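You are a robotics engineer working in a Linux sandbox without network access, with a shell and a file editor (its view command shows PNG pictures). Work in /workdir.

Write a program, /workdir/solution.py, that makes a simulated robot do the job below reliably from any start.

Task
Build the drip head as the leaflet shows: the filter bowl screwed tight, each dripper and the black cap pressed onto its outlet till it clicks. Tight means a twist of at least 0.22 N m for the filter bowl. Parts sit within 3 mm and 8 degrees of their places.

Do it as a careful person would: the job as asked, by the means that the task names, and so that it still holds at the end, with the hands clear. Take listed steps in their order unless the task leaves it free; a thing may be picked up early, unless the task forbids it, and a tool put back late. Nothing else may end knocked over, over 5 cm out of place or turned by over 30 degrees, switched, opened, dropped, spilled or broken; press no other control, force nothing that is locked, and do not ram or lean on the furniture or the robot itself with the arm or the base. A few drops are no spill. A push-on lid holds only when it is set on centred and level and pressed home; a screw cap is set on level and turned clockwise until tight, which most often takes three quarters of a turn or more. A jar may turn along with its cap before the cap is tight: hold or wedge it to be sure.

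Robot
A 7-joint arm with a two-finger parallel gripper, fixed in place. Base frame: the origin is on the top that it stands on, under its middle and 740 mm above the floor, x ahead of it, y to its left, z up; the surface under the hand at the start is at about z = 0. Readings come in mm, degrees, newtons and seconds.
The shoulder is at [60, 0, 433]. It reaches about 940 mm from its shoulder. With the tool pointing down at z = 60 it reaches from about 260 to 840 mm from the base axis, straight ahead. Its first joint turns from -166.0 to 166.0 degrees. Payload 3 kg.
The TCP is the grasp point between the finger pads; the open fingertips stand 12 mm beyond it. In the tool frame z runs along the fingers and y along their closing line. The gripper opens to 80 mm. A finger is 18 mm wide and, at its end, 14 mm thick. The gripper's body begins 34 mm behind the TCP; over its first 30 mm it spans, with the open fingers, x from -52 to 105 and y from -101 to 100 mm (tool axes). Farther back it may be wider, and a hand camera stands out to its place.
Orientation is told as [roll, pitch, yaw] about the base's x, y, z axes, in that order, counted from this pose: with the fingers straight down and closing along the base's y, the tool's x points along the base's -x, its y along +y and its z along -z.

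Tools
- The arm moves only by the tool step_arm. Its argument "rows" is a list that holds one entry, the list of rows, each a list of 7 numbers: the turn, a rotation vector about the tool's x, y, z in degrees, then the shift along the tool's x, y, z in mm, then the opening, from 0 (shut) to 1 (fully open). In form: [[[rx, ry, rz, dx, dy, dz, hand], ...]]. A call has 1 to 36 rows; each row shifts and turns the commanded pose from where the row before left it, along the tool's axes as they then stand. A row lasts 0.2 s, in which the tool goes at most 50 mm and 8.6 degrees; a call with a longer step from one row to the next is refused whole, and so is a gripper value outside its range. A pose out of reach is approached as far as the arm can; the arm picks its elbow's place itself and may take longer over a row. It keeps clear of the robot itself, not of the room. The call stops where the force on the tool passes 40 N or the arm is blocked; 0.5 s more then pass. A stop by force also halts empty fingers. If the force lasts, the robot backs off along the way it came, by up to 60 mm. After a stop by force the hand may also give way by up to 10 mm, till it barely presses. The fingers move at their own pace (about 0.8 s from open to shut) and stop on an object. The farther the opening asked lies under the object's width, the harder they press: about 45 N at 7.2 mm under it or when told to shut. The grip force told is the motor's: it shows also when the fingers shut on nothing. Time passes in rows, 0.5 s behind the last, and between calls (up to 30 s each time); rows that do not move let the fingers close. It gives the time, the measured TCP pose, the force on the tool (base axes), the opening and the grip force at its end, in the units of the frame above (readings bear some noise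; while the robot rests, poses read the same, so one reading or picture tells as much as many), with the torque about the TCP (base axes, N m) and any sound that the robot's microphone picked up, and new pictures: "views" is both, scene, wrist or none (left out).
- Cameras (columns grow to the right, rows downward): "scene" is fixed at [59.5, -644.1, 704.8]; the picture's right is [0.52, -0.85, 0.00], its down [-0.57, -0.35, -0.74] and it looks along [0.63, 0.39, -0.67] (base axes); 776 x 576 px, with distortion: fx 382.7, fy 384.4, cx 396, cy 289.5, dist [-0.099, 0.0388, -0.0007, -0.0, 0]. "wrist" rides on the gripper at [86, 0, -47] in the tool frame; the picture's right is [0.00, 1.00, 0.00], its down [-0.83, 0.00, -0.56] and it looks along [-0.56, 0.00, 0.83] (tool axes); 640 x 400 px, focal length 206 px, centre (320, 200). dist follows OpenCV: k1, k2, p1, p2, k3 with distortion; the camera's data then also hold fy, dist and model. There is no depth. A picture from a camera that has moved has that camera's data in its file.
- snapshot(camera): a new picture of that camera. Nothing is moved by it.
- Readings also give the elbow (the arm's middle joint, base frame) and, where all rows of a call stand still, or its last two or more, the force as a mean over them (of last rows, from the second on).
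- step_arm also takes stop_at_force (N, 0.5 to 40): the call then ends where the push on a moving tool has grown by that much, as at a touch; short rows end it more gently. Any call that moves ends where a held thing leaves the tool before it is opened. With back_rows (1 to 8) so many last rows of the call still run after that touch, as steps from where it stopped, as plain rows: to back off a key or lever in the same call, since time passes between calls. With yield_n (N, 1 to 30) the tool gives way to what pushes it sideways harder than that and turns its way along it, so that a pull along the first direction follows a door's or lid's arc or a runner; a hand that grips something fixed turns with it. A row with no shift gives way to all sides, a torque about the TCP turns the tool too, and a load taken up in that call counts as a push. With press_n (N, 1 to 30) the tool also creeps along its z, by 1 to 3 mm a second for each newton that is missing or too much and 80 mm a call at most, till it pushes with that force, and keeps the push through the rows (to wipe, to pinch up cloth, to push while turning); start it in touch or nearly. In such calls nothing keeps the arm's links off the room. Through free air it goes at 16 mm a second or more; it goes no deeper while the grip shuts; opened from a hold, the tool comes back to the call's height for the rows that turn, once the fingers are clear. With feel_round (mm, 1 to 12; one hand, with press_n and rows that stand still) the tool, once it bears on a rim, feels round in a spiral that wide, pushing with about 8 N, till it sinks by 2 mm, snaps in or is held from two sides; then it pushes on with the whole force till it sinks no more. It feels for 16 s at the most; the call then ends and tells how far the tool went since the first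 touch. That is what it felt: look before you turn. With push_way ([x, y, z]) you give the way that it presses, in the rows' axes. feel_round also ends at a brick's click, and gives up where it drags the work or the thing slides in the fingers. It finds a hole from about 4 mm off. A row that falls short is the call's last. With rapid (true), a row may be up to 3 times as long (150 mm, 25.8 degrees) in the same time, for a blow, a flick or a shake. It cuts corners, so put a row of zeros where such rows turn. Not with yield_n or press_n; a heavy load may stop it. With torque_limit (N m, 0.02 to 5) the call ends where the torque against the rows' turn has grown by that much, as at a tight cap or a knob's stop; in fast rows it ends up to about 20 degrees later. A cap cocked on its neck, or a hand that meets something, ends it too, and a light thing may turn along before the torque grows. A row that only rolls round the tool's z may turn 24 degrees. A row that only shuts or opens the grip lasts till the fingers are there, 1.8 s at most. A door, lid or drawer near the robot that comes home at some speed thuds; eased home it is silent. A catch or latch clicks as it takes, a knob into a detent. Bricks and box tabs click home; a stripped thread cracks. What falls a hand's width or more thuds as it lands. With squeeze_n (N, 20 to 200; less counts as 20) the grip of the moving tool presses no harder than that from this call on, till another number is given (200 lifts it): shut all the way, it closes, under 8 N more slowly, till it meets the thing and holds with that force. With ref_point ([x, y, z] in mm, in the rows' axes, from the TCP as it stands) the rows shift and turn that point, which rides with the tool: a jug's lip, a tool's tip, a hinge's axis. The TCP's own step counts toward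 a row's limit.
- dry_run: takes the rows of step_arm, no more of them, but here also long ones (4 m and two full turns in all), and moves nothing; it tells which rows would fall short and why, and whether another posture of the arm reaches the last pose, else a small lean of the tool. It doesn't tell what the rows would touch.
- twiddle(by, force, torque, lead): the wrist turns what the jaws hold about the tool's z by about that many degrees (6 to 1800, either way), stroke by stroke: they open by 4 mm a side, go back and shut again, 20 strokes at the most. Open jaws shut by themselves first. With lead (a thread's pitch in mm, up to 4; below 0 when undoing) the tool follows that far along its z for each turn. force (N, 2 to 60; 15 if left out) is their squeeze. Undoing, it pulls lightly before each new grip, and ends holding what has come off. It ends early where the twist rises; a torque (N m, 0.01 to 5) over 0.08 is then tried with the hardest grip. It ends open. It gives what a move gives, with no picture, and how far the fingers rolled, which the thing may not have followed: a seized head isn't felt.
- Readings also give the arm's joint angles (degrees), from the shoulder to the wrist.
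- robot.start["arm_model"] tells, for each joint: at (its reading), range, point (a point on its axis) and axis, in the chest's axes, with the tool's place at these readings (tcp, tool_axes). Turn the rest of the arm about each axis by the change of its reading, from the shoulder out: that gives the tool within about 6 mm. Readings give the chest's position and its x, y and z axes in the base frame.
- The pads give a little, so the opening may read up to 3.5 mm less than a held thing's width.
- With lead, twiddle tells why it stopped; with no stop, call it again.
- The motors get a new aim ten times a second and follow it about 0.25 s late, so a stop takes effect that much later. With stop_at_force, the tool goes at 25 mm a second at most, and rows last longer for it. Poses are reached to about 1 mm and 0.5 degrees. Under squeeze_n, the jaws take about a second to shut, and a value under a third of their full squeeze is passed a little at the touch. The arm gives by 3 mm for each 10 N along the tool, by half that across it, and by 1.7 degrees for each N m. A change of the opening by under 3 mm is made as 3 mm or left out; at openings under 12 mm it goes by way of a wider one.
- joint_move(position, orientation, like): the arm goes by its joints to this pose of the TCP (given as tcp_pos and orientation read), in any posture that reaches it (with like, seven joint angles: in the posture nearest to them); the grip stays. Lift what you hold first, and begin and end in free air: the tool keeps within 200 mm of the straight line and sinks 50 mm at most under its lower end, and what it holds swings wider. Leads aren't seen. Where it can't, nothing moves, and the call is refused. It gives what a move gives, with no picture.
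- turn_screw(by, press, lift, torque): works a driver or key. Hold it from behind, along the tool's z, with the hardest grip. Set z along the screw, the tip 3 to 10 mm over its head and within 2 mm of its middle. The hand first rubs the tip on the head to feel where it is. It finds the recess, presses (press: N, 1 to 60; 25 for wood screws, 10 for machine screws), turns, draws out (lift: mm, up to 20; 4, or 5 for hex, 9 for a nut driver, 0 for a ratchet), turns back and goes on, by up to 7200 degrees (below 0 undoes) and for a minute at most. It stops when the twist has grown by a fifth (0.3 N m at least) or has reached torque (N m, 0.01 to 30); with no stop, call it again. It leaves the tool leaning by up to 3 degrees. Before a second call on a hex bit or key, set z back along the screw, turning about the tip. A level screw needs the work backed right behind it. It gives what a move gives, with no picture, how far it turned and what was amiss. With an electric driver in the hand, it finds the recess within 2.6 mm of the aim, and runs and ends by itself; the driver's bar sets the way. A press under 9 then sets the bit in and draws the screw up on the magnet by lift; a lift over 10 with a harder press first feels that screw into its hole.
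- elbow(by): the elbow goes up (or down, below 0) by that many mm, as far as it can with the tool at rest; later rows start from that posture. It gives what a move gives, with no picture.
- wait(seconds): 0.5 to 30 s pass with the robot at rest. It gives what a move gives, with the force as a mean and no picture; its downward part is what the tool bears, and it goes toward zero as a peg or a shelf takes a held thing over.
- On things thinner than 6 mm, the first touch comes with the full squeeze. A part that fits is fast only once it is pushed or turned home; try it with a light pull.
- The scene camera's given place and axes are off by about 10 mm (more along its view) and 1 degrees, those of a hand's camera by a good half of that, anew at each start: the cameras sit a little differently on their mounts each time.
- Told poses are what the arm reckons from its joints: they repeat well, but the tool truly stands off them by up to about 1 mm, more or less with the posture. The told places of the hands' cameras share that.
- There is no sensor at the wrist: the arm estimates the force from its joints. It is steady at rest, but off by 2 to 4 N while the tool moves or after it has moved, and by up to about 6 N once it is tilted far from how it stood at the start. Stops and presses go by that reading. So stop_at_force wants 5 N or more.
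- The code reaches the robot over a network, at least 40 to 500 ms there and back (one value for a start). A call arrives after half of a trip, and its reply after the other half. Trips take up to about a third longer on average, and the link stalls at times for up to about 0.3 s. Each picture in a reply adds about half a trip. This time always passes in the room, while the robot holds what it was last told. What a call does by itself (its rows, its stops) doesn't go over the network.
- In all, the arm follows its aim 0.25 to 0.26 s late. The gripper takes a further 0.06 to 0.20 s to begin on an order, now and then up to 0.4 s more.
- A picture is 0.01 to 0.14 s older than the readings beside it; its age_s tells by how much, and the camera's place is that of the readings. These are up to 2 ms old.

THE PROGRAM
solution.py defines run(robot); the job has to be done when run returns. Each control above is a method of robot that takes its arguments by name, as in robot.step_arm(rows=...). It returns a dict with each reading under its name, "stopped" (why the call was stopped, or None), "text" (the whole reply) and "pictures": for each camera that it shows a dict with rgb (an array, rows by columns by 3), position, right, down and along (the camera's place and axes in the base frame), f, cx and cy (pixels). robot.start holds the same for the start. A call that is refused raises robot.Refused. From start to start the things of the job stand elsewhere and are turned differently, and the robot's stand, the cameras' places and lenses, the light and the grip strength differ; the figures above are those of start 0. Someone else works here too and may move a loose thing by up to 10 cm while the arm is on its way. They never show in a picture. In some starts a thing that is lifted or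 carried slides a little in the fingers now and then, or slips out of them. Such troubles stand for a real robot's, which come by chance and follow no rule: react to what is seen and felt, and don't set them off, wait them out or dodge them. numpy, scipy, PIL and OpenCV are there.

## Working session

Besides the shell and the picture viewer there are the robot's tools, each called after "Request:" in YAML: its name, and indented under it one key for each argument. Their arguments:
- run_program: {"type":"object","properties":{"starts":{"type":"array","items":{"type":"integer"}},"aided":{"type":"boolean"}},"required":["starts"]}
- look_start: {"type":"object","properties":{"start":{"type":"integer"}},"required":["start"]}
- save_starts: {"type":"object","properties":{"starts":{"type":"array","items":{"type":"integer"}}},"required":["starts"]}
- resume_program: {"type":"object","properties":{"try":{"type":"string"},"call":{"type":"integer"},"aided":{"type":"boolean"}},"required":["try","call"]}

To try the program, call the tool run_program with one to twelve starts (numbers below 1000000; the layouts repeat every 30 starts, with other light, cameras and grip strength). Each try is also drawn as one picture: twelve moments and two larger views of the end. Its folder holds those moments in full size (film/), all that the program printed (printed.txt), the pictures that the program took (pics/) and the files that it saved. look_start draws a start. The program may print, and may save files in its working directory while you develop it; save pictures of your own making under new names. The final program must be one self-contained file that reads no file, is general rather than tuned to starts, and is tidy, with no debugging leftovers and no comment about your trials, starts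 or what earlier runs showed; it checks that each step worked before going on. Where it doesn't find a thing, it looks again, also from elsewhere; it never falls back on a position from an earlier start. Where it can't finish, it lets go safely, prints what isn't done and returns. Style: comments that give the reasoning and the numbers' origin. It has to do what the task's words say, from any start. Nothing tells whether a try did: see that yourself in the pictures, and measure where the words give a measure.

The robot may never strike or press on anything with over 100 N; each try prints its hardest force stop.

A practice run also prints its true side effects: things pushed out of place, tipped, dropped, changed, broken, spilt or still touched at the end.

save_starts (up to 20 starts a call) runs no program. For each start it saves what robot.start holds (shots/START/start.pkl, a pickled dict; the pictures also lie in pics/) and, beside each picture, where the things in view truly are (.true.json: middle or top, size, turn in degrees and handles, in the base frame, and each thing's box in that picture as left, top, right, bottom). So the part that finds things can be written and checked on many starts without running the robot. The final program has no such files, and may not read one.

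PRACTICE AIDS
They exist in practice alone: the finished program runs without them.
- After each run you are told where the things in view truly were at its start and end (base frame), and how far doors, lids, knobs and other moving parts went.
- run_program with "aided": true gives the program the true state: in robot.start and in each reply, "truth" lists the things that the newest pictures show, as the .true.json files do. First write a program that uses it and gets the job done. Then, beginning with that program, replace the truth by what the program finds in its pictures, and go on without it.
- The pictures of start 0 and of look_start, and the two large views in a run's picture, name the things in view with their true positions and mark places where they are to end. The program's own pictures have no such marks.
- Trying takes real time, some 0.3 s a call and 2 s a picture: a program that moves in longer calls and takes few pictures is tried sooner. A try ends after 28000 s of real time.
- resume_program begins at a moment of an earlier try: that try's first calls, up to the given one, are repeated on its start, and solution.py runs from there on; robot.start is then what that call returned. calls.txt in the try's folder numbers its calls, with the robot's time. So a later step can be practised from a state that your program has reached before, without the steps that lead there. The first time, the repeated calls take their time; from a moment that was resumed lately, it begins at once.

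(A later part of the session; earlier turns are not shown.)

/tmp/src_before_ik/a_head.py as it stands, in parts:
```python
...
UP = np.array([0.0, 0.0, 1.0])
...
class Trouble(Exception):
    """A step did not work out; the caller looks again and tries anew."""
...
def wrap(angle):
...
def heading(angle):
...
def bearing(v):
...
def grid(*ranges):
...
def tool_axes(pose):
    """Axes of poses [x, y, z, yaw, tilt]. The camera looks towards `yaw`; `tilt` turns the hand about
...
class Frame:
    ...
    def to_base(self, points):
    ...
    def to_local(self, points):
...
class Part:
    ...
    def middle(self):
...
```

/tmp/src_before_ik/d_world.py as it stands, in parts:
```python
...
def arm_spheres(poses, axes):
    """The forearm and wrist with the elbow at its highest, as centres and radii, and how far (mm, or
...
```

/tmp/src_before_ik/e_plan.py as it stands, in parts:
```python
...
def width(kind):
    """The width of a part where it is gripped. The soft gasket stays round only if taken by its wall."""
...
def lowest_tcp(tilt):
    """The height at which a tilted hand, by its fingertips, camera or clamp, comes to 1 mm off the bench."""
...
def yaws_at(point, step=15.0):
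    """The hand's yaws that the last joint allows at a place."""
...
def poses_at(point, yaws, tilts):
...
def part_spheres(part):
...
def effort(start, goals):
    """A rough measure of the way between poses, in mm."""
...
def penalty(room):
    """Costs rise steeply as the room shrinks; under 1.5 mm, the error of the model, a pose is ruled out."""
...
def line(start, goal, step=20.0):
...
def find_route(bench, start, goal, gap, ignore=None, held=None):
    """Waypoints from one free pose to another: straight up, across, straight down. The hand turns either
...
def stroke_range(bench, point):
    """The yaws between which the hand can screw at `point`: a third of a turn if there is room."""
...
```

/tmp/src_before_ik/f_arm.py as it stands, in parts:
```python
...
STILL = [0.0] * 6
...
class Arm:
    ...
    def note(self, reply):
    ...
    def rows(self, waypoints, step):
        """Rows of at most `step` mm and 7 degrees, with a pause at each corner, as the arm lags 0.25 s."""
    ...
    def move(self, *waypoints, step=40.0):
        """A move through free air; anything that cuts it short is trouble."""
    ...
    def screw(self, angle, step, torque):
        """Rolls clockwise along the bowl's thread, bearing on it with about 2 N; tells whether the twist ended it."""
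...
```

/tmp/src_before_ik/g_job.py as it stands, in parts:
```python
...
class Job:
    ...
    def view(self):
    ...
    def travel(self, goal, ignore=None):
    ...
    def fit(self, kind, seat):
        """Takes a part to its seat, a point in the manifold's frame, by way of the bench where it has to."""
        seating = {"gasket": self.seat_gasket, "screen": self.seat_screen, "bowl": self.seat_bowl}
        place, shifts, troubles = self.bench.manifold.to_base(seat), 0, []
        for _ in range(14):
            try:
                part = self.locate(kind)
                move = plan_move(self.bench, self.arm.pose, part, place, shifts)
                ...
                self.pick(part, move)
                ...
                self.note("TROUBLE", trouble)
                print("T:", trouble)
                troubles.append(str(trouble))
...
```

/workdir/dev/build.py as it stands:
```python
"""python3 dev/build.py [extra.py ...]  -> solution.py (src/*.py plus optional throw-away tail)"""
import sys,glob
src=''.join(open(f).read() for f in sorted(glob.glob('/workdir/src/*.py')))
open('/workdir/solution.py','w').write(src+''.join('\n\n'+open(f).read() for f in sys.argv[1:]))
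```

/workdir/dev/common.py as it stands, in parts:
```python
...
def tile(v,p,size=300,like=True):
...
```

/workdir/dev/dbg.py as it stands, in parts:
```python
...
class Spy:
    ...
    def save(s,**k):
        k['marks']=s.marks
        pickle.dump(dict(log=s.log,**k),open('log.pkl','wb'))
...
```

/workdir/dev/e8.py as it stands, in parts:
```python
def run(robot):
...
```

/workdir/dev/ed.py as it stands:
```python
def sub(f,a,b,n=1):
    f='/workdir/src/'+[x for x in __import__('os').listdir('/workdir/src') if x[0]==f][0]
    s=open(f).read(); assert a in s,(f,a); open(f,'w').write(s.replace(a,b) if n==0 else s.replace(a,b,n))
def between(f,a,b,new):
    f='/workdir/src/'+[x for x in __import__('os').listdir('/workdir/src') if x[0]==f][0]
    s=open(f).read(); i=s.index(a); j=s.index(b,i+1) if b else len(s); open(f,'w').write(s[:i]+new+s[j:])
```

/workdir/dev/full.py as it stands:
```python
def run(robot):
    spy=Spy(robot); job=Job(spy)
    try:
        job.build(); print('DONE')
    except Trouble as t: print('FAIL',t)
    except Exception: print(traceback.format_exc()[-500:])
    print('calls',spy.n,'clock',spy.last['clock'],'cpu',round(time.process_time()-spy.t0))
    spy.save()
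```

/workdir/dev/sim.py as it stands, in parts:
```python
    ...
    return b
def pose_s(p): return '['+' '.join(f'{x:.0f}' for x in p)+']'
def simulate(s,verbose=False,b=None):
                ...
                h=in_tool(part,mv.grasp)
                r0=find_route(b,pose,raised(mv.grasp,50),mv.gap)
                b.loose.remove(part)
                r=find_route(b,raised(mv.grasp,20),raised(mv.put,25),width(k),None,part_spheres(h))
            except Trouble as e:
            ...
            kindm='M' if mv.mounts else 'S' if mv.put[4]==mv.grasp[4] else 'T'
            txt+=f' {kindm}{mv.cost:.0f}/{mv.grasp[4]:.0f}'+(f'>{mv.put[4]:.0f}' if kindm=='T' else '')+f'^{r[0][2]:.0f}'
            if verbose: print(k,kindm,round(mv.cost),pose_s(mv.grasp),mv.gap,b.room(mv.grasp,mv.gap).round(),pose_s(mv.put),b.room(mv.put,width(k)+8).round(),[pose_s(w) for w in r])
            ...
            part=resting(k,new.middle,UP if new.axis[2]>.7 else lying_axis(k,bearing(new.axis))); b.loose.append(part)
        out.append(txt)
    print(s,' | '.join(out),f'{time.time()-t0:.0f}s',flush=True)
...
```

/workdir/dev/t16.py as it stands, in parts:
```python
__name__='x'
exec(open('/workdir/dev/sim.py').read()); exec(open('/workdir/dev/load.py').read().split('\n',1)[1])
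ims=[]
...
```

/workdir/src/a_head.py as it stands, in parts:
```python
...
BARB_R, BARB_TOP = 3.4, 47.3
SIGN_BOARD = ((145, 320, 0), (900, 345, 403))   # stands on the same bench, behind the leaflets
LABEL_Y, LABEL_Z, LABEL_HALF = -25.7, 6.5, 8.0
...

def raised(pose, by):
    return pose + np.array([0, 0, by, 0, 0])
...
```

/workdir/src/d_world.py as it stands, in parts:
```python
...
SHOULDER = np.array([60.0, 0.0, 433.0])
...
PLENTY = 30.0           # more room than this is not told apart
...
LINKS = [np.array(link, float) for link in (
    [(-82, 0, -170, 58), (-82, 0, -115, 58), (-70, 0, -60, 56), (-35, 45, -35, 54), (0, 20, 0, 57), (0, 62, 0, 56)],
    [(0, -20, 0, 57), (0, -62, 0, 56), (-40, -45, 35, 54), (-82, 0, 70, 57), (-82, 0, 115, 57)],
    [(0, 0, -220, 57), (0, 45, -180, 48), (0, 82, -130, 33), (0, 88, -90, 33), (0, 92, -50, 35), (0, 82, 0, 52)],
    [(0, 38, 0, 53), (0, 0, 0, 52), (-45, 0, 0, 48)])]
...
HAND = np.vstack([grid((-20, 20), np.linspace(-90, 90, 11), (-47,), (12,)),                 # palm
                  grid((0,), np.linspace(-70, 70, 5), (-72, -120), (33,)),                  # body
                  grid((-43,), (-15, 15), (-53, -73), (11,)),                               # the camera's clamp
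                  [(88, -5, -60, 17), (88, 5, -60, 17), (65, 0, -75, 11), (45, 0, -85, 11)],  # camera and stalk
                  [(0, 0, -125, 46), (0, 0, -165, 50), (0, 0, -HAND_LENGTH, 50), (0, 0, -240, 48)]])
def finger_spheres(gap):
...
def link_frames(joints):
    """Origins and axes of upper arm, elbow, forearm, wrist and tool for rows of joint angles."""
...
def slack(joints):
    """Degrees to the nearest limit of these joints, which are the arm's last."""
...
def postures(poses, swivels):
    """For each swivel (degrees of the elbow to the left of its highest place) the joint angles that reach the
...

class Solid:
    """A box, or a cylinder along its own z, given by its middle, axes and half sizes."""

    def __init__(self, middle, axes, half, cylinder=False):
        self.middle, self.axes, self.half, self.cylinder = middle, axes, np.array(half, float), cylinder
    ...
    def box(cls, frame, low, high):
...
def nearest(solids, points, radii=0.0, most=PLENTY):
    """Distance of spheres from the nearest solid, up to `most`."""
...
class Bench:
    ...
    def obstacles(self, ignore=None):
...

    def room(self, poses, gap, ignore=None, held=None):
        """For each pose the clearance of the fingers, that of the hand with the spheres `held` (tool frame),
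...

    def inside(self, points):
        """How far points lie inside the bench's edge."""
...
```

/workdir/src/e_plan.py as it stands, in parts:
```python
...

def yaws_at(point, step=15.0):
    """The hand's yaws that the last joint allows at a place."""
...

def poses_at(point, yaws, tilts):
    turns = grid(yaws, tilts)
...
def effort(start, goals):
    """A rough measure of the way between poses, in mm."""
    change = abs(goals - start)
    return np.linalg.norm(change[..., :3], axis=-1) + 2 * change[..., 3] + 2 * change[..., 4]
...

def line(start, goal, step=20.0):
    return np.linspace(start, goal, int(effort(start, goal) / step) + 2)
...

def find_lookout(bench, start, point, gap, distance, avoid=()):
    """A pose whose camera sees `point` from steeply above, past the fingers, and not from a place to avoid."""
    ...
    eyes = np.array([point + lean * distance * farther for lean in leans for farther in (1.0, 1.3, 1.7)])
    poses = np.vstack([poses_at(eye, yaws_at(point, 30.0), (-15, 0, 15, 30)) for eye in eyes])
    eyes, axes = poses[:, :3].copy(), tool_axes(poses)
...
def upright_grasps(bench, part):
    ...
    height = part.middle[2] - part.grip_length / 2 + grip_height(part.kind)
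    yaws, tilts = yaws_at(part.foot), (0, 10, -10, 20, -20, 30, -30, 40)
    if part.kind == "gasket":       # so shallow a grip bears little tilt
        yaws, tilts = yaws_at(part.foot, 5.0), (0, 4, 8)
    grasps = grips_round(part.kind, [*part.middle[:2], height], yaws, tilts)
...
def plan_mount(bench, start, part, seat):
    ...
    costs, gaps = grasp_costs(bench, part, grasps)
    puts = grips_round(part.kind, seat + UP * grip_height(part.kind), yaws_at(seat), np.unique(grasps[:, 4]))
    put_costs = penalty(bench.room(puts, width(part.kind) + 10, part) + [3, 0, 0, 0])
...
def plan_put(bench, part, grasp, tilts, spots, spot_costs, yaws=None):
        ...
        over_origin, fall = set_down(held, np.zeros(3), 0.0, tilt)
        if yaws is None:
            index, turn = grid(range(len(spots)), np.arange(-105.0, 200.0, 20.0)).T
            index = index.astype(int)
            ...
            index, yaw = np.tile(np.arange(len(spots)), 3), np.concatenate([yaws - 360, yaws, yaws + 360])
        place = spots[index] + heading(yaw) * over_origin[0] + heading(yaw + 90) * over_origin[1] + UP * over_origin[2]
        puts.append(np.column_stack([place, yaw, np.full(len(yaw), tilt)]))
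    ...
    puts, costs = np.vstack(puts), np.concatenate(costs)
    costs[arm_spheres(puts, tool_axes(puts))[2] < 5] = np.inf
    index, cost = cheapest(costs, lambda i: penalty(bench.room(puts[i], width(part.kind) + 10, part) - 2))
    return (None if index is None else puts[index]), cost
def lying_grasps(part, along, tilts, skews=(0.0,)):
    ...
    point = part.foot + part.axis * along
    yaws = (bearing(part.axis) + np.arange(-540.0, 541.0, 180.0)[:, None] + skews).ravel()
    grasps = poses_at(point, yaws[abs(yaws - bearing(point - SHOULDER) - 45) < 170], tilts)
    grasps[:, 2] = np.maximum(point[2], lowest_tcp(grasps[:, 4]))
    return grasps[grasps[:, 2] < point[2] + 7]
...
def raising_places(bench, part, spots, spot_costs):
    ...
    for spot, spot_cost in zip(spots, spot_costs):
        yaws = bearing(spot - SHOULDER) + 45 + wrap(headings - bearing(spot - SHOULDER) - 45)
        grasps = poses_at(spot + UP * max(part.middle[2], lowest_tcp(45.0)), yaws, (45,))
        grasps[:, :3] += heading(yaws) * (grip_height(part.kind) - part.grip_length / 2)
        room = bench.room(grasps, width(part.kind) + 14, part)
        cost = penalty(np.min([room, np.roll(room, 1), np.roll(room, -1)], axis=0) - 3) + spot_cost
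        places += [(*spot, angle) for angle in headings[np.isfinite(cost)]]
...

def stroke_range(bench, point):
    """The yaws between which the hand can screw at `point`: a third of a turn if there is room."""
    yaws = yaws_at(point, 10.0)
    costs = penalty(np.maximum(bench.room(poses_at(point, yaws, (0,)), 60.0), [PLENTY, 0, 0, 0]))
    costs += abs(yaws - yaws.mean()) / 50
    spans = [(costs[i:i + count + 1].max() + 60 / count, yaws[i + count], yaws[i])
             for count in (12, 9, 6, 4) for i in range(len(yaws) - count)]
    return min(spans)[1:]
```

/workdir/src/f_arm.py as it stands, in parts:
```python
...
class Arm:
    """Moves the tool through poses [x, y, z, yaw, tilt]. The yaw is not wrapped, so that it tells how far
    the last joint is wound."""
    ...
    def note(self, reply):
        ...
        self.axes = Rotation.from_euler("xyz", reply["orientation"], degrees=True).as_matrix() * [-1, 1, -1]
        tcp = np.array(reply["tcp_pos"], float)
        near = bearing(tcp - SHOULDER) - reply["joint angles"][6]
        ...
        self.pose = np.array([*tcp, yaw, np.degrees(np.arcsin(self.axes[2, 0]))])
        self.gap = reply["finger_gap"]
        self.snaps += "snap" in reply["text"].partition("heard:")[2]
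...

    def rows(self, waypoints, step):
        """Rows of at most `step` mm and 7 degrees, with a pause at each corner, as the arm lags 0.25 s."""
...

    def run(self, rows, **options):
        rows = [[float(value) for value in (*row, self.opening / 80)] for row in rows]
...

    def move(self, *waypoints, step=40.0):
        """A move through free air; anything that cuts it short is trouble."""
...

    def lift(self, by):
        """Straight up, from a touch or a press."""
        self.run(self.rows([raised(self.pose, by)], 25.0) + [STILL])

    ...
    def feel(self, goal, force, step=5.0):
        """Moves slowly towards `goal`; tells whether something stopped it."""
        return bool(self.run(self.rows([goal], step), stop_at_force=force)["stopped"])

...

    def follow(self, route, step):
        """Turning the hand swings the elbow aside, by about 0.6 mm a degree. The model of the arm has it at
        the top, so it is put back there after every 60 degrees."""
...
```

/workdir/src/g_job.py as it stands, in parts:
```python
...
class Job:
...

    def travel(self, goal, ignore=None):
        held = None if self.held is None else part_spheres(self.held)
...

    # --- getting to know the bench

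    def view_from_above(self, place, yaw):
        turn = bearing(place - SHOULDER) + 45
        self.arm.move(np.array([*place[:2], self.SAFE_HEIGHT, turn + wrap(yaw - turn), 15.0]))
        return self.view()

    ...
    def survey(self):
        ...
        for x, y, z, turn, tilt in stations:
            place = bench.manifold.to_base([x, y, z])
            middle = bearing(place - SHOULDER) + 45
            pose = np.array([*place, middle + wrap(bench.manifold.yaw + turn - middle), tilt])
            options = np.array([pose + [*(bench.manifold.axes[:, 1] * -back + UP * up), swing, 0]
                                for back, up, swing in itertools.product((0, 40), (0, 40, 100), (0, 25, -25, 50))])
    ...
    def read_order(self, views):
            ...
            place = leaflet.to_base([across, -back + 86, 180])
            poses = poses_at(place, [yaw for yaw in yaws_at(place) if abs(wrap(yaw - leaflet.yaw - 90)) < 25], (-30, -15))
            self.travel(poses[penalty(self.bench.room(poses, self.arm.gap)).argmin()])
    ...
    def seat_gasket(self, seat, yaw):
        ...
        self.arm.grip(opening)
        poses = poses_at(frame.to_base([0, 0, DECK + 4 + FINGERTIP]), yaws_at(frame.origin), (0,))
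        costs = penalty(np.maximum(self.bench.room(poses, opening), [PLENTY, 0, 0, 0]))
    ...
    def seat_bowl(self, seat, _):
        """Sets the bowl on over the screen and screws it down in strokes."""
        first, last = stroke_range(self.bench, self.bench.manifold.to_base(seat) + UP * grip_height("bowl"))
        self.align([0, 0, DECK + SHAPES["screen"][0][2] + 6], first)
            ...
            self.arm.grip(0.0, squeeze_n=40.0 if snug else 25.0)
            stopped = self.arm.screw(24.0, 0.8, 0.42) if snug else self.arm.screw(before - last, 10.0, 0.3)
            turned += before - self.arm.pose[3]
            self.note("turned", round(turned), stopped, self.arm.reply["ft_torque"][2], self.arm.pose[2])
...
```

View /workdir/dev/a.png

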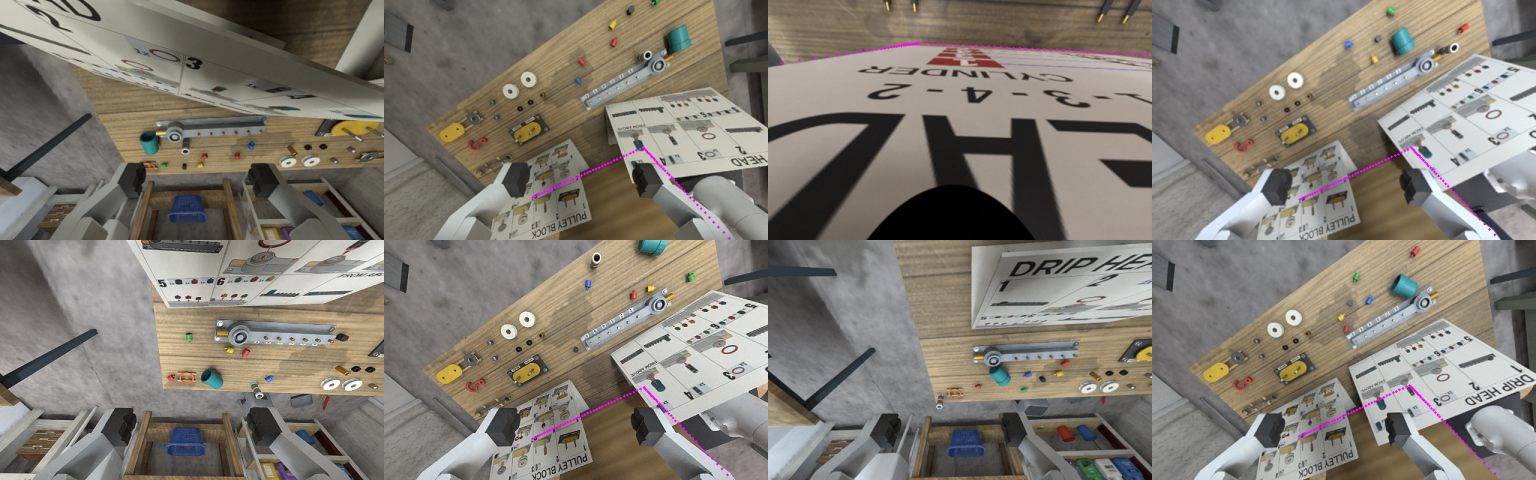

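```bash
cd /workdir && cat > /tmp/e.py <<'EOF'
exec(open('/workdir/dev/ed.py').read())
sub('a','((145, 320, 0), (900, 345, 403))','((135, 308, 0), (900, 350, 405))')
sub('a','def raised(pose, by):','''def pose_of(tcp, axes):
    return np.array([*tcp, wrap(bearing(axes[:, 1]) - 90), np.degrees(np.arcsin(axes[2, 0]))])


def pose_change(start, goal):
    change = goal - start
    change[..., 3] = wrap(change[..., 3])
    return change


def raised(pose, by):''')
sub('d','class Solid:','''def placed(spheres, origins, axes):
    """The centres of spheres that ride with each of the frames."""
    return spheres[:, :3] @ axes.transpose(0, 2, 1) + origins[:, None]


def joint_line(start, goal, stride):
    """Postures between two others, at most `stride` mm apart, and bent so that the TCP keeps to its straight line."""
    ends, axes = link_frames([start, goal])[-1]
    lean = np.degrees(np.linalg.norm(axes[1, :, 2] - axes[0, :, 2]))
    count = int(max(np.linalg.norm(ends[1] - ends[0]) / stride, abs(goal - start).max() / 120, lean / 40)) + 2
    between, wanted = np.linspace(start, goal, count)[1:-1], np.linspace(*ends, count)[1:-1]
    for _ in range(3 if count > 2 else 0):
        tcp = link_frames((between[:, None] + np.eye(5, 7, -1)).reshape(-1, 7))[-1][0].reshape(-1, 5, 3)
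        slopes = tcp[:, 1:] - tcp[:, :1]
        damped = slopes.transpose(0, 2, 1) @ slopes + 0.3 * np.eye(3)
        between[:, :4] += (slopes @ np.linalg.solve(damped, (wanted - tcp[:, 0])[..., None]))[..., 0]
    return np.vstack([between, goal])


class Solid:''')
between('d','    def room(self','    def inside(','''    def hand_room(self, tcp, axes, gap, solids, held=None):
        """The clearance of the fingers, and that of the hand with the spheres `held` (tool frame)."""
        return np.column_stack([nearest(solids, placed(spheres, tcp, axes), spheres[:, 3]).min(axis=1)
                                for spheres in (finger_spheres(gap), HAND if held is None else np.vstack([HAND, held]))])

    def arm_room(self, joints, solids):
        """The clearance of the arm, less the 6 mm by which it may miss a posture, and the slack of its joints."""
        centres = np.hstack([placed(link, *frame) for link, frame in zip(LINKS, link_frames(joints))])
        return np.column_stack([nearest(solids, centres, np.vstack(LINKS)[:, 3] + 6).min(axis=1),
                                np.minimum(1.5 * slack(joints), PLENTY)])

    def posture(self, poses, solids):
        """Joint angles for the poses and their arm_room. The elbow stays at its highest unless that is cramped."""
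        joints, room = np.full((len(poses), 7), np.nan), np.full((len(poses), 2), -100.0)
        for trial in postures(poses, (0, -25, 25, -50)):
            cramped = np.flatnonzero(~np.isnan(trial[:, 0]) & (room.min(axis=1) < 15))
            if len(cramped):
                new = self.arm_room(trial[cramped], solids)
                better = new.min(axis=1) > room[cramped].min(axis=1) + 2
                joints[cramped[better]], room[cramped[better]] = trial[cramped[better]], new[better]
        return joints, room

    def room(self, poses, gap, ignore=None):
        """For each pose the clearances of fingers, hand and arm, and the slack of the joints."""
        poses, solids = np.atleast_2d(poses), self.obstacles(ignore)
        room = np.zeros((len(poses), 4))
        room[:, :2] = self.hand_room(poses[:, :3], tool_axes(poses), gap, solids)
        free = room[:, 1] > 0
        if free.any():
            room[free, 2:] = self.posture(poses[free], solids)[1]
        return room

''')
between('e','def yaws_at(','def poses_at','''def all_yaws(step=15.0):
    return np.arange(-180.0, 180.0, step)


''')
sub('e','change = abs(goals - start)','change = abs(pose_change(start, goals))')
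between('e','def line(start','def find_lookout','''def find_route(bench, joints, goal, gap, held=None):
    """Postures from the present one to a free pose: direct, or straight up, across and straight down. The hand
    turns either on the way or at one place of it. A held part goes low and in short strides, which are slow:
    if it slips, it does not fly far."""
    solids, start = bench.obstacles(), pose_of(*(row[0] for row in link_frames(joints)[-1]))
    x = bench.manifold.to_local((start[:3] + goal[:3]) / 2)[0]
    open_bench = bench.manifold.to_base([np.clip(x, -50, 300), -90, 0])
    ways = [[start, goal], [goal], [start]]
    for place, keep in itertools.product((start[:3], goal[:3], open_bench), (1, 0)):
        ways.append([start, *(np.array([*place, end[3], end[4] * keep]) for end in (start, goal)), goal])
    routes = [np.array([start, goal])]
    for way, lift in itertools.product(ways, (0, 20, 45, 80, 130, 200, 300)):
        route = np.array([start, *([*pose[:2], max(start[2], goal[2]) + lift, *pose[3:]] for pose in way), goal])
        routes.append(route[np.append(effort(route[:-1], route[1:]) > 3, True) | (np.arange(len(route)) == 0)])
    routes.sort(key=lambda route: (effort(route[:-1], route[1:]) + 30).sum() + 4 * (held is not None) * route[:, 2].max())
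    solids = solids + [Solid.box(bench.manifold, (-500, -500, -50), (900, 500, -8))]    # the bench, nearly

    def room(path):
        return np.hstack([bench.hand_room(*link_frames(path)[-1], gap, solids, held), bench.arm_room(path, solids)])

    best, most = None, -10.0
    for route in routes:
        corners = np.vstack([joints, bench.posture(route[1:], solids)[0]])
        if np.isnan(corners).any():
            continue
        knots = np.vstack([joint_line(a, b, 350.0 if held is None else 70.0) for a, b in zip(corners, corners[1:])])
        path = np.vstack([np.linspace(a, b, int(abs(b - a).max() / 4 + abs(b - a)[:4].max() / 3) + 2)
                          for a, b in zip([joints, *knots], knots)])
        rooms = room(path)
        # Near its ends a route cannot have more room than they have.
        swept = np.linalg.norm(np.diff(placed(HAND[:22:10], *link_frames(path)[-1]), axis=0), axis=-1).max(axis=1)
        gone = np.append(0, swept.cumsum())[:, None]
        wanted = np.minimum(rooms[0] + gone / 12, rooms[-1] + (gone[-1] - gone) / 12) - 1
        spare = (rooms - np.minimum(wanted, [16, 16, 12, 6])).min()
        if spare >= 0:
            return knots
        if spare > most:
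            best, most = knots, spare
    if best is None:
        raise Trouble("no clear route")
    return best


''')
sub('e','yaws_at(point, 30.0)','all_yaws(30.0)')
sub('e','yaws_at(part.foot, 5.0)','all_yaws(5.0)')
sub('e','yaws_at(part.foot)','all_yaws()')
sub('e','yaws_at(seat)','bench.manifold.yaw + all_yaws()')
between('e','        if yaws is None:\n            index, turn','        place = spots[index]','''        index, yaw = np.arange(len(spots)), yaws
        if yaws is None:
            index, yaw = np.repeat(index, len(all_yaws(20.0))), np.tile(all_yaws(20.0), len(spots))
''')
sub('e','''    costs[arm_spheres(puts, tool_axes(puts))[2] < 5] = np.inf
''','')
sub('e','''    yaws = (bearing(part.axis) + np.arange(-540.0, 541.0, 180.0)[:, None] + skews).ravel()
    grasps = poses_at(point, yaws[abs(yaws - bearing(point - SHOULDER) - 45) < 170], tilts)
''','''    grasps = poses_at(point, bearing(part.axis) + grid((0, 180), skews).sum(axis=1), tilts)
''')
sub('e','''        yaws = bearing(spot - SHOULDER) + 45 + wrap(headings - bearing(spot - SHOULDER) - 45)
        grasps = poses_at(spot + UP * max(part.middle[2], lowest_tcp(45.0)), yaws, (45,))
        grasps[:, :3] += heading(yaws) * (''','''        grasps = poses_at(spot + UP * max(part.middle[2], lowest_tcp(45.0)), headings, (45,))
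        grasps[:, :3] += heading(headings) * (''')
sub('e','np.roll(room, 1), np.roll(room, -1)','np.roll(room, 1, axis=0), np.roll(room, -1, axis=0)')
between('e','def stroke_range',None,'''def stroke_range(bench, point):
    """The yaw from which the hand can screw at `point`, and how far: a third of a turn if there is room."""
    poses = poses_at(point, bearing(point - SHOULDER) - np.arange(-180.0, 100.0, 10.0), (0,))
    costs = penalty(np.maximum(bench.room(poses, 60.0), [PLENTY, 0, 0, 0])) + abs(poses[:, 3] - poses[:, 3].mean()) / 50
    spans = [(costs[i:i + count + 1].max() + 60 / count, poses[i, 3], 10.0 * count)
             for count in (12, 9, 6, 4) for i in range(len(poses) - count)]
    return min(spans)[1:]
''')
between('f','    """Moves the tool through','    def __init__','''    """Moves the tool through poses [x, y, z, yaw, tilt]. Only short moves go by rows: in long turns the elbow
    would drift where it likes."""

''')
between('f','        tcp = np.array(reply["tcp_pos"]','        self.gap = ','''        self.pose, self.joints = pose_of(reply["tcp_pos"], self.axes), np.array(reply["joint angles"], float)
''')
between('f','    def rows(self','    def run(self','''    def rows(self, goal, step):
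        """Rows of at most `step` mm and 7 degrees."""
        change = pose_change(self.pose, goal)
        count = int(max(np.linalg.norm(change[:3]) / step, abs(change[3:]).sum() / 7)) + 1
        axes = [self.axes, *tool_axes(np.linspace(self.pose, self.pose + change, count + 1)[1:])]
        return [[*Rotation.from_matrix(before.T @ after).as_rotvec(degrees=True), *(change[:3] / count @ before)]
                for before, after in zip(axes, axes[1:])]

''')
between('f','    def move(self','    def lift(','''    def move(self, goal):
        """A move through free air; anything that cuts it short is trouble. The arm lags by 0.25 s."""
        self.run(self.rows(goal, 40.0) + [STILL] * 2)
        self.check_arrival(goal[:3])

    def follow(self, route):
        for joints, tcp, axes in zip(route, *link_frames(route)[-1]):
            orientation = Rotation.from_matrix(axes * [-1, 1, -1]).as_euler("xyz", degrees=True)
            try:
                self.note(self.robot.joint_move(position=tcp.tolist(), orientation=orientation.tolist(), like=joints.tolist()))
            except self.robot.Refused as refusal:
                raise Trouble("a move was refused") from refusal
            self.check_arrival(tcp)

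    def check_arrival(self, tcp):
        if self.reply["stopped"] or np.linalg.norm(self.pose[:3] - tcp) > 10:
            raise Trouble(f"a move ended early: {self.reply['stopped']}")

''')
sub('f','self.rows([raised(self.pose, by)], 25.0)','self.rows(raised(self.pose, by), 25.0)')
sub('f','self.rows([goal], step)','self.rows(goal, step)')
between('f','\n    def follow(self, route, step)',None,'')
between('g','    def travel(','    # --- getting','''    def travel(self, goal):
        held = None if self.held is None else part_spheres(self.held)
        self.arm.follow(find_route(self.bench, self.arm.joints, goal, max(self.arm.gap, self.arm.opening), held))

''')
between('g','        turn = bearing(place - SHOULDER) + 45','        return self.view()','''        poses = poses_at([*place[:2], self.SAFE_HEIGHT], yaw + np.array([0, -20, 20, -40]), (15,))
        joints = next(postures(poses, (0,)))
        for goal in joints[slack(joints) > 5][:1]:
            self.arm.follow(joint_line(self.arm.joints, goal, 200.0))
''')
between('g','            place = bench.manifold.to_base([x, y, z])\n','            options =','''            pose = np.array([*bench.manifold.to_base([x, y, z]), bench.manifold.yaw + turn, tilt])
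''')
sub('g','[yaw for yaw in yaws_at(place) if abs(wrap(yaw - leaflet.yaw - 90)) < 25]','leaflet.yaw + np.array([90, 75, 105])')
sub('g','yaws_at(frame.origin)','all_yaws()')
sub('g','first, last = stroke_range','first, stroke = stroke_range')
sub('g','self.arm.screw(before - last, 10.0, 0.3)','self.arm.screw(stroke, 10.0, 0.3)')
sub('g','turned += before - self.arm.pose[3]','turned += wrap(before - self.arm.pose[3])')
import re
s=open('/workdir/src/d_world.py').read(); s=re.sub(r'\bturn\(','rotation(',s); open('/workdir/src/d_world.py','w').write(s)
s=open('/workdir/dev/sim.py').read()
s=s.replace("r0=find_route(b,pose,","r0=find_route(b,J(b,pose),").replace("r=find_route(b,raised(mv.grasp,20),raised(mv.put,25),width(k),None,part_spheres(h))","r=find_route(b,J(b,raised(mv.grasp,20)),raised(mv.put,70 if mv.mounts and k=='bowl' else 25),width(k),part_spheres(h))").replace("f'^{r[0][2]:.0f}'","f'^{link_frames(r)[-1][0][:,2].max():.0f}'").replace("def pose_s","def J(b,p): return b.posture(p[None],b.obstacles())[0][0]\ndef pose_s")
open('/workdir/dev/sim.py','w').write(s)
EOF
python3 /tmp/e.py; grep -n "yaws_at\|arm_spheres" src/*.py; export OMP_NUM_THREADS=1; python3 dev/sim.py 0 2 & python3 dev/sim.py 16 24; wait
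```

```text
0 gasket: M19/0^111 | screen: M4/0^127 | bowl: S20/0^52 T16/45>-48^80 M7/0^184 | blue: S13/0^119 T16/-34>50^43 M18/20^157 | red: T40/-34>50^43 M4/0^97 | black: M90/30^97 | yellow: T34/45>-34^124 M6/0^97 | red: T19/50>-34^43 M7/0^97 | green: T36/40>-34^45 M10/0^97 4s
16 gasket: M18/0^91 | screen: M10/10^127 | bowl: S27/0^52 T31/40>-52^80 M5/0^184 | blue: S66/20^61 T37/-34>44^45 M18/-20^377 | red: T23/50>-34^43 M7/0^97 | black: M7/0^97 | yellow: T19/-34>50^43 M10/0^97 | red: S21/0^84 T17/-34>50^43 M10/0^97 | green: T28/50>-34^63 M6/0^97 5s
2 gasket: M21/4^91 | screen: M5/0^127 | bowl: T29/35>-54^81 M5/0^184 | blue: S25/0^84 T16/50>-34^43 M17/20^157 | red: S16/0^84 T17/-34>50^43 M8/0^122 | black: M16/10^97 | yellow: S22/-10^40 T17/50>-34^43 M9/0^97 | red: T49/40>-34^65 M5/0^97 | green: T29/-34>50^63 M12/0^122 5s
24 gasket: M35/0^91 | screen: M6/0^127 | bowl: T31/-34>50^83 M5/0^184 | blue: S26/-10^40 T14/-34>50^43 M16/20^97 | red: T27/-34>50^63 M9/0^97 | black: M8/10^97 | yellow: S23/0^59 T16/-34>50^43 M8/0^97 | red: S19/-10^40 T15/-34>50^43 M7/0^97 | green: S97/30^341 T17/-34>50^43 M8/0^97 5s
```

```bash
cd /workdir && export OMP_NUM_THREADS=1; sed -i "s/        out.append(txt)/        if verbose or 'FAIL' in txt or max(map(int,__import__('re').findall(r'[MST](\\\\d+)',txt)))>60 or max(map(int,__import__('re').findall(r'\\\\^(\\\\d+)',txt)))>200: out.append(txt)/" dev/sim.py; (python3 dev/sim.py $(seq 0 14) > /tmp/a.txt & python3 dev/sim.py $(seq 15 29) > /tmp/b.txt; wait); cat /tmp/a.txt /tmp/b.txt; python3 dev/build.py dev/dbg.py dev/full.py
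```

```text
0 black: M90/30^97 4s
1 bowl: FAIL(no way to take the bowl part) 4s
2  4s
3 red: S62/-20^41 T25/-34>50^63 M8/0^97 4s
4  3s
5 yellow: S118/-10^120 T16/-34>50^43 M10/0^97 5s
6 red: S114/0^84 T38/-34>50^43 M7/0^122 | green: S63/20^41 T84/-34>50^43 M10/0^97 5s
7  3s
8  3s
9 yellow: FAIL(no way to take the yellow part) 3s
10  5s
11 red: T53/45>-34^344 M6/0^97 | green: FAIL(no way to take the green part) 5s
12 blue: S138/20^61 T23/40>-34^65 M17/20^157 4s
13 black: FAIL(no way to take the black part) | red: S78/20^41 T22/-34>50^43 M7/0^97 5s
14 yellow: S129/-30^41 T17/50>-34^63 M8/0^97 4s
15  3s
16 blue: S66/20^61 T37/-34>44^45 M18/-20^377 4s
17 yellow: S71/0^39 T18/-34>50^43 M9/0^97 4s
18 yellow: FAIL(no way to take the yellow part) 3s
19 blue: FAIL(no way to take the blue part) | red: S69/30^86 T17/-34>50^43 M10/0^97 4s
20 blue: FAIL(no way to take the blue part) 4s
21 bowl: FAIL(no way to take the bowl part) 3s
22  3s
23 bowl: FAIL(no way to take the bowl part) 3s
24 green: S97/30^341 T17/-34>50^43 M8/0^97 4s
25 blue: S73/0^84 T17/50>-34^43 M16/20^157 | red: S89/-10^120 T17/50>-34^43 M9/0^97 5s
26 green: FAIL(no way to take the green part) 4s
27  5s
28 yellow: S72/20^41 T18/-34>50^43 M5/0^97 4s
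29 green: S62/20^61 T18/50>-34^63 M10/0^97 5s
```

```bash
cd /workdir && df -h /workdir | tail -1; sed -i "s/        k\['marks'\]=s.marks/        k['marks']=s.marks; pickle.dump(dict(marks={n:m for n,m in s.marks.items() if n=='step0'},truth=[(e['n'],e['truth']) for e in s.log[:14]]),open('first.pkl','wb'))/" dev/dbg.py && sed -i 's/print("T:", trouble)/print("T:", str(trouble)[:90])/' src/g_job.py && python3 dev/build.py dev/dbg.py dev/full.py
```

```text
/dev/vda        252G  2.3G   79G   3% /
```

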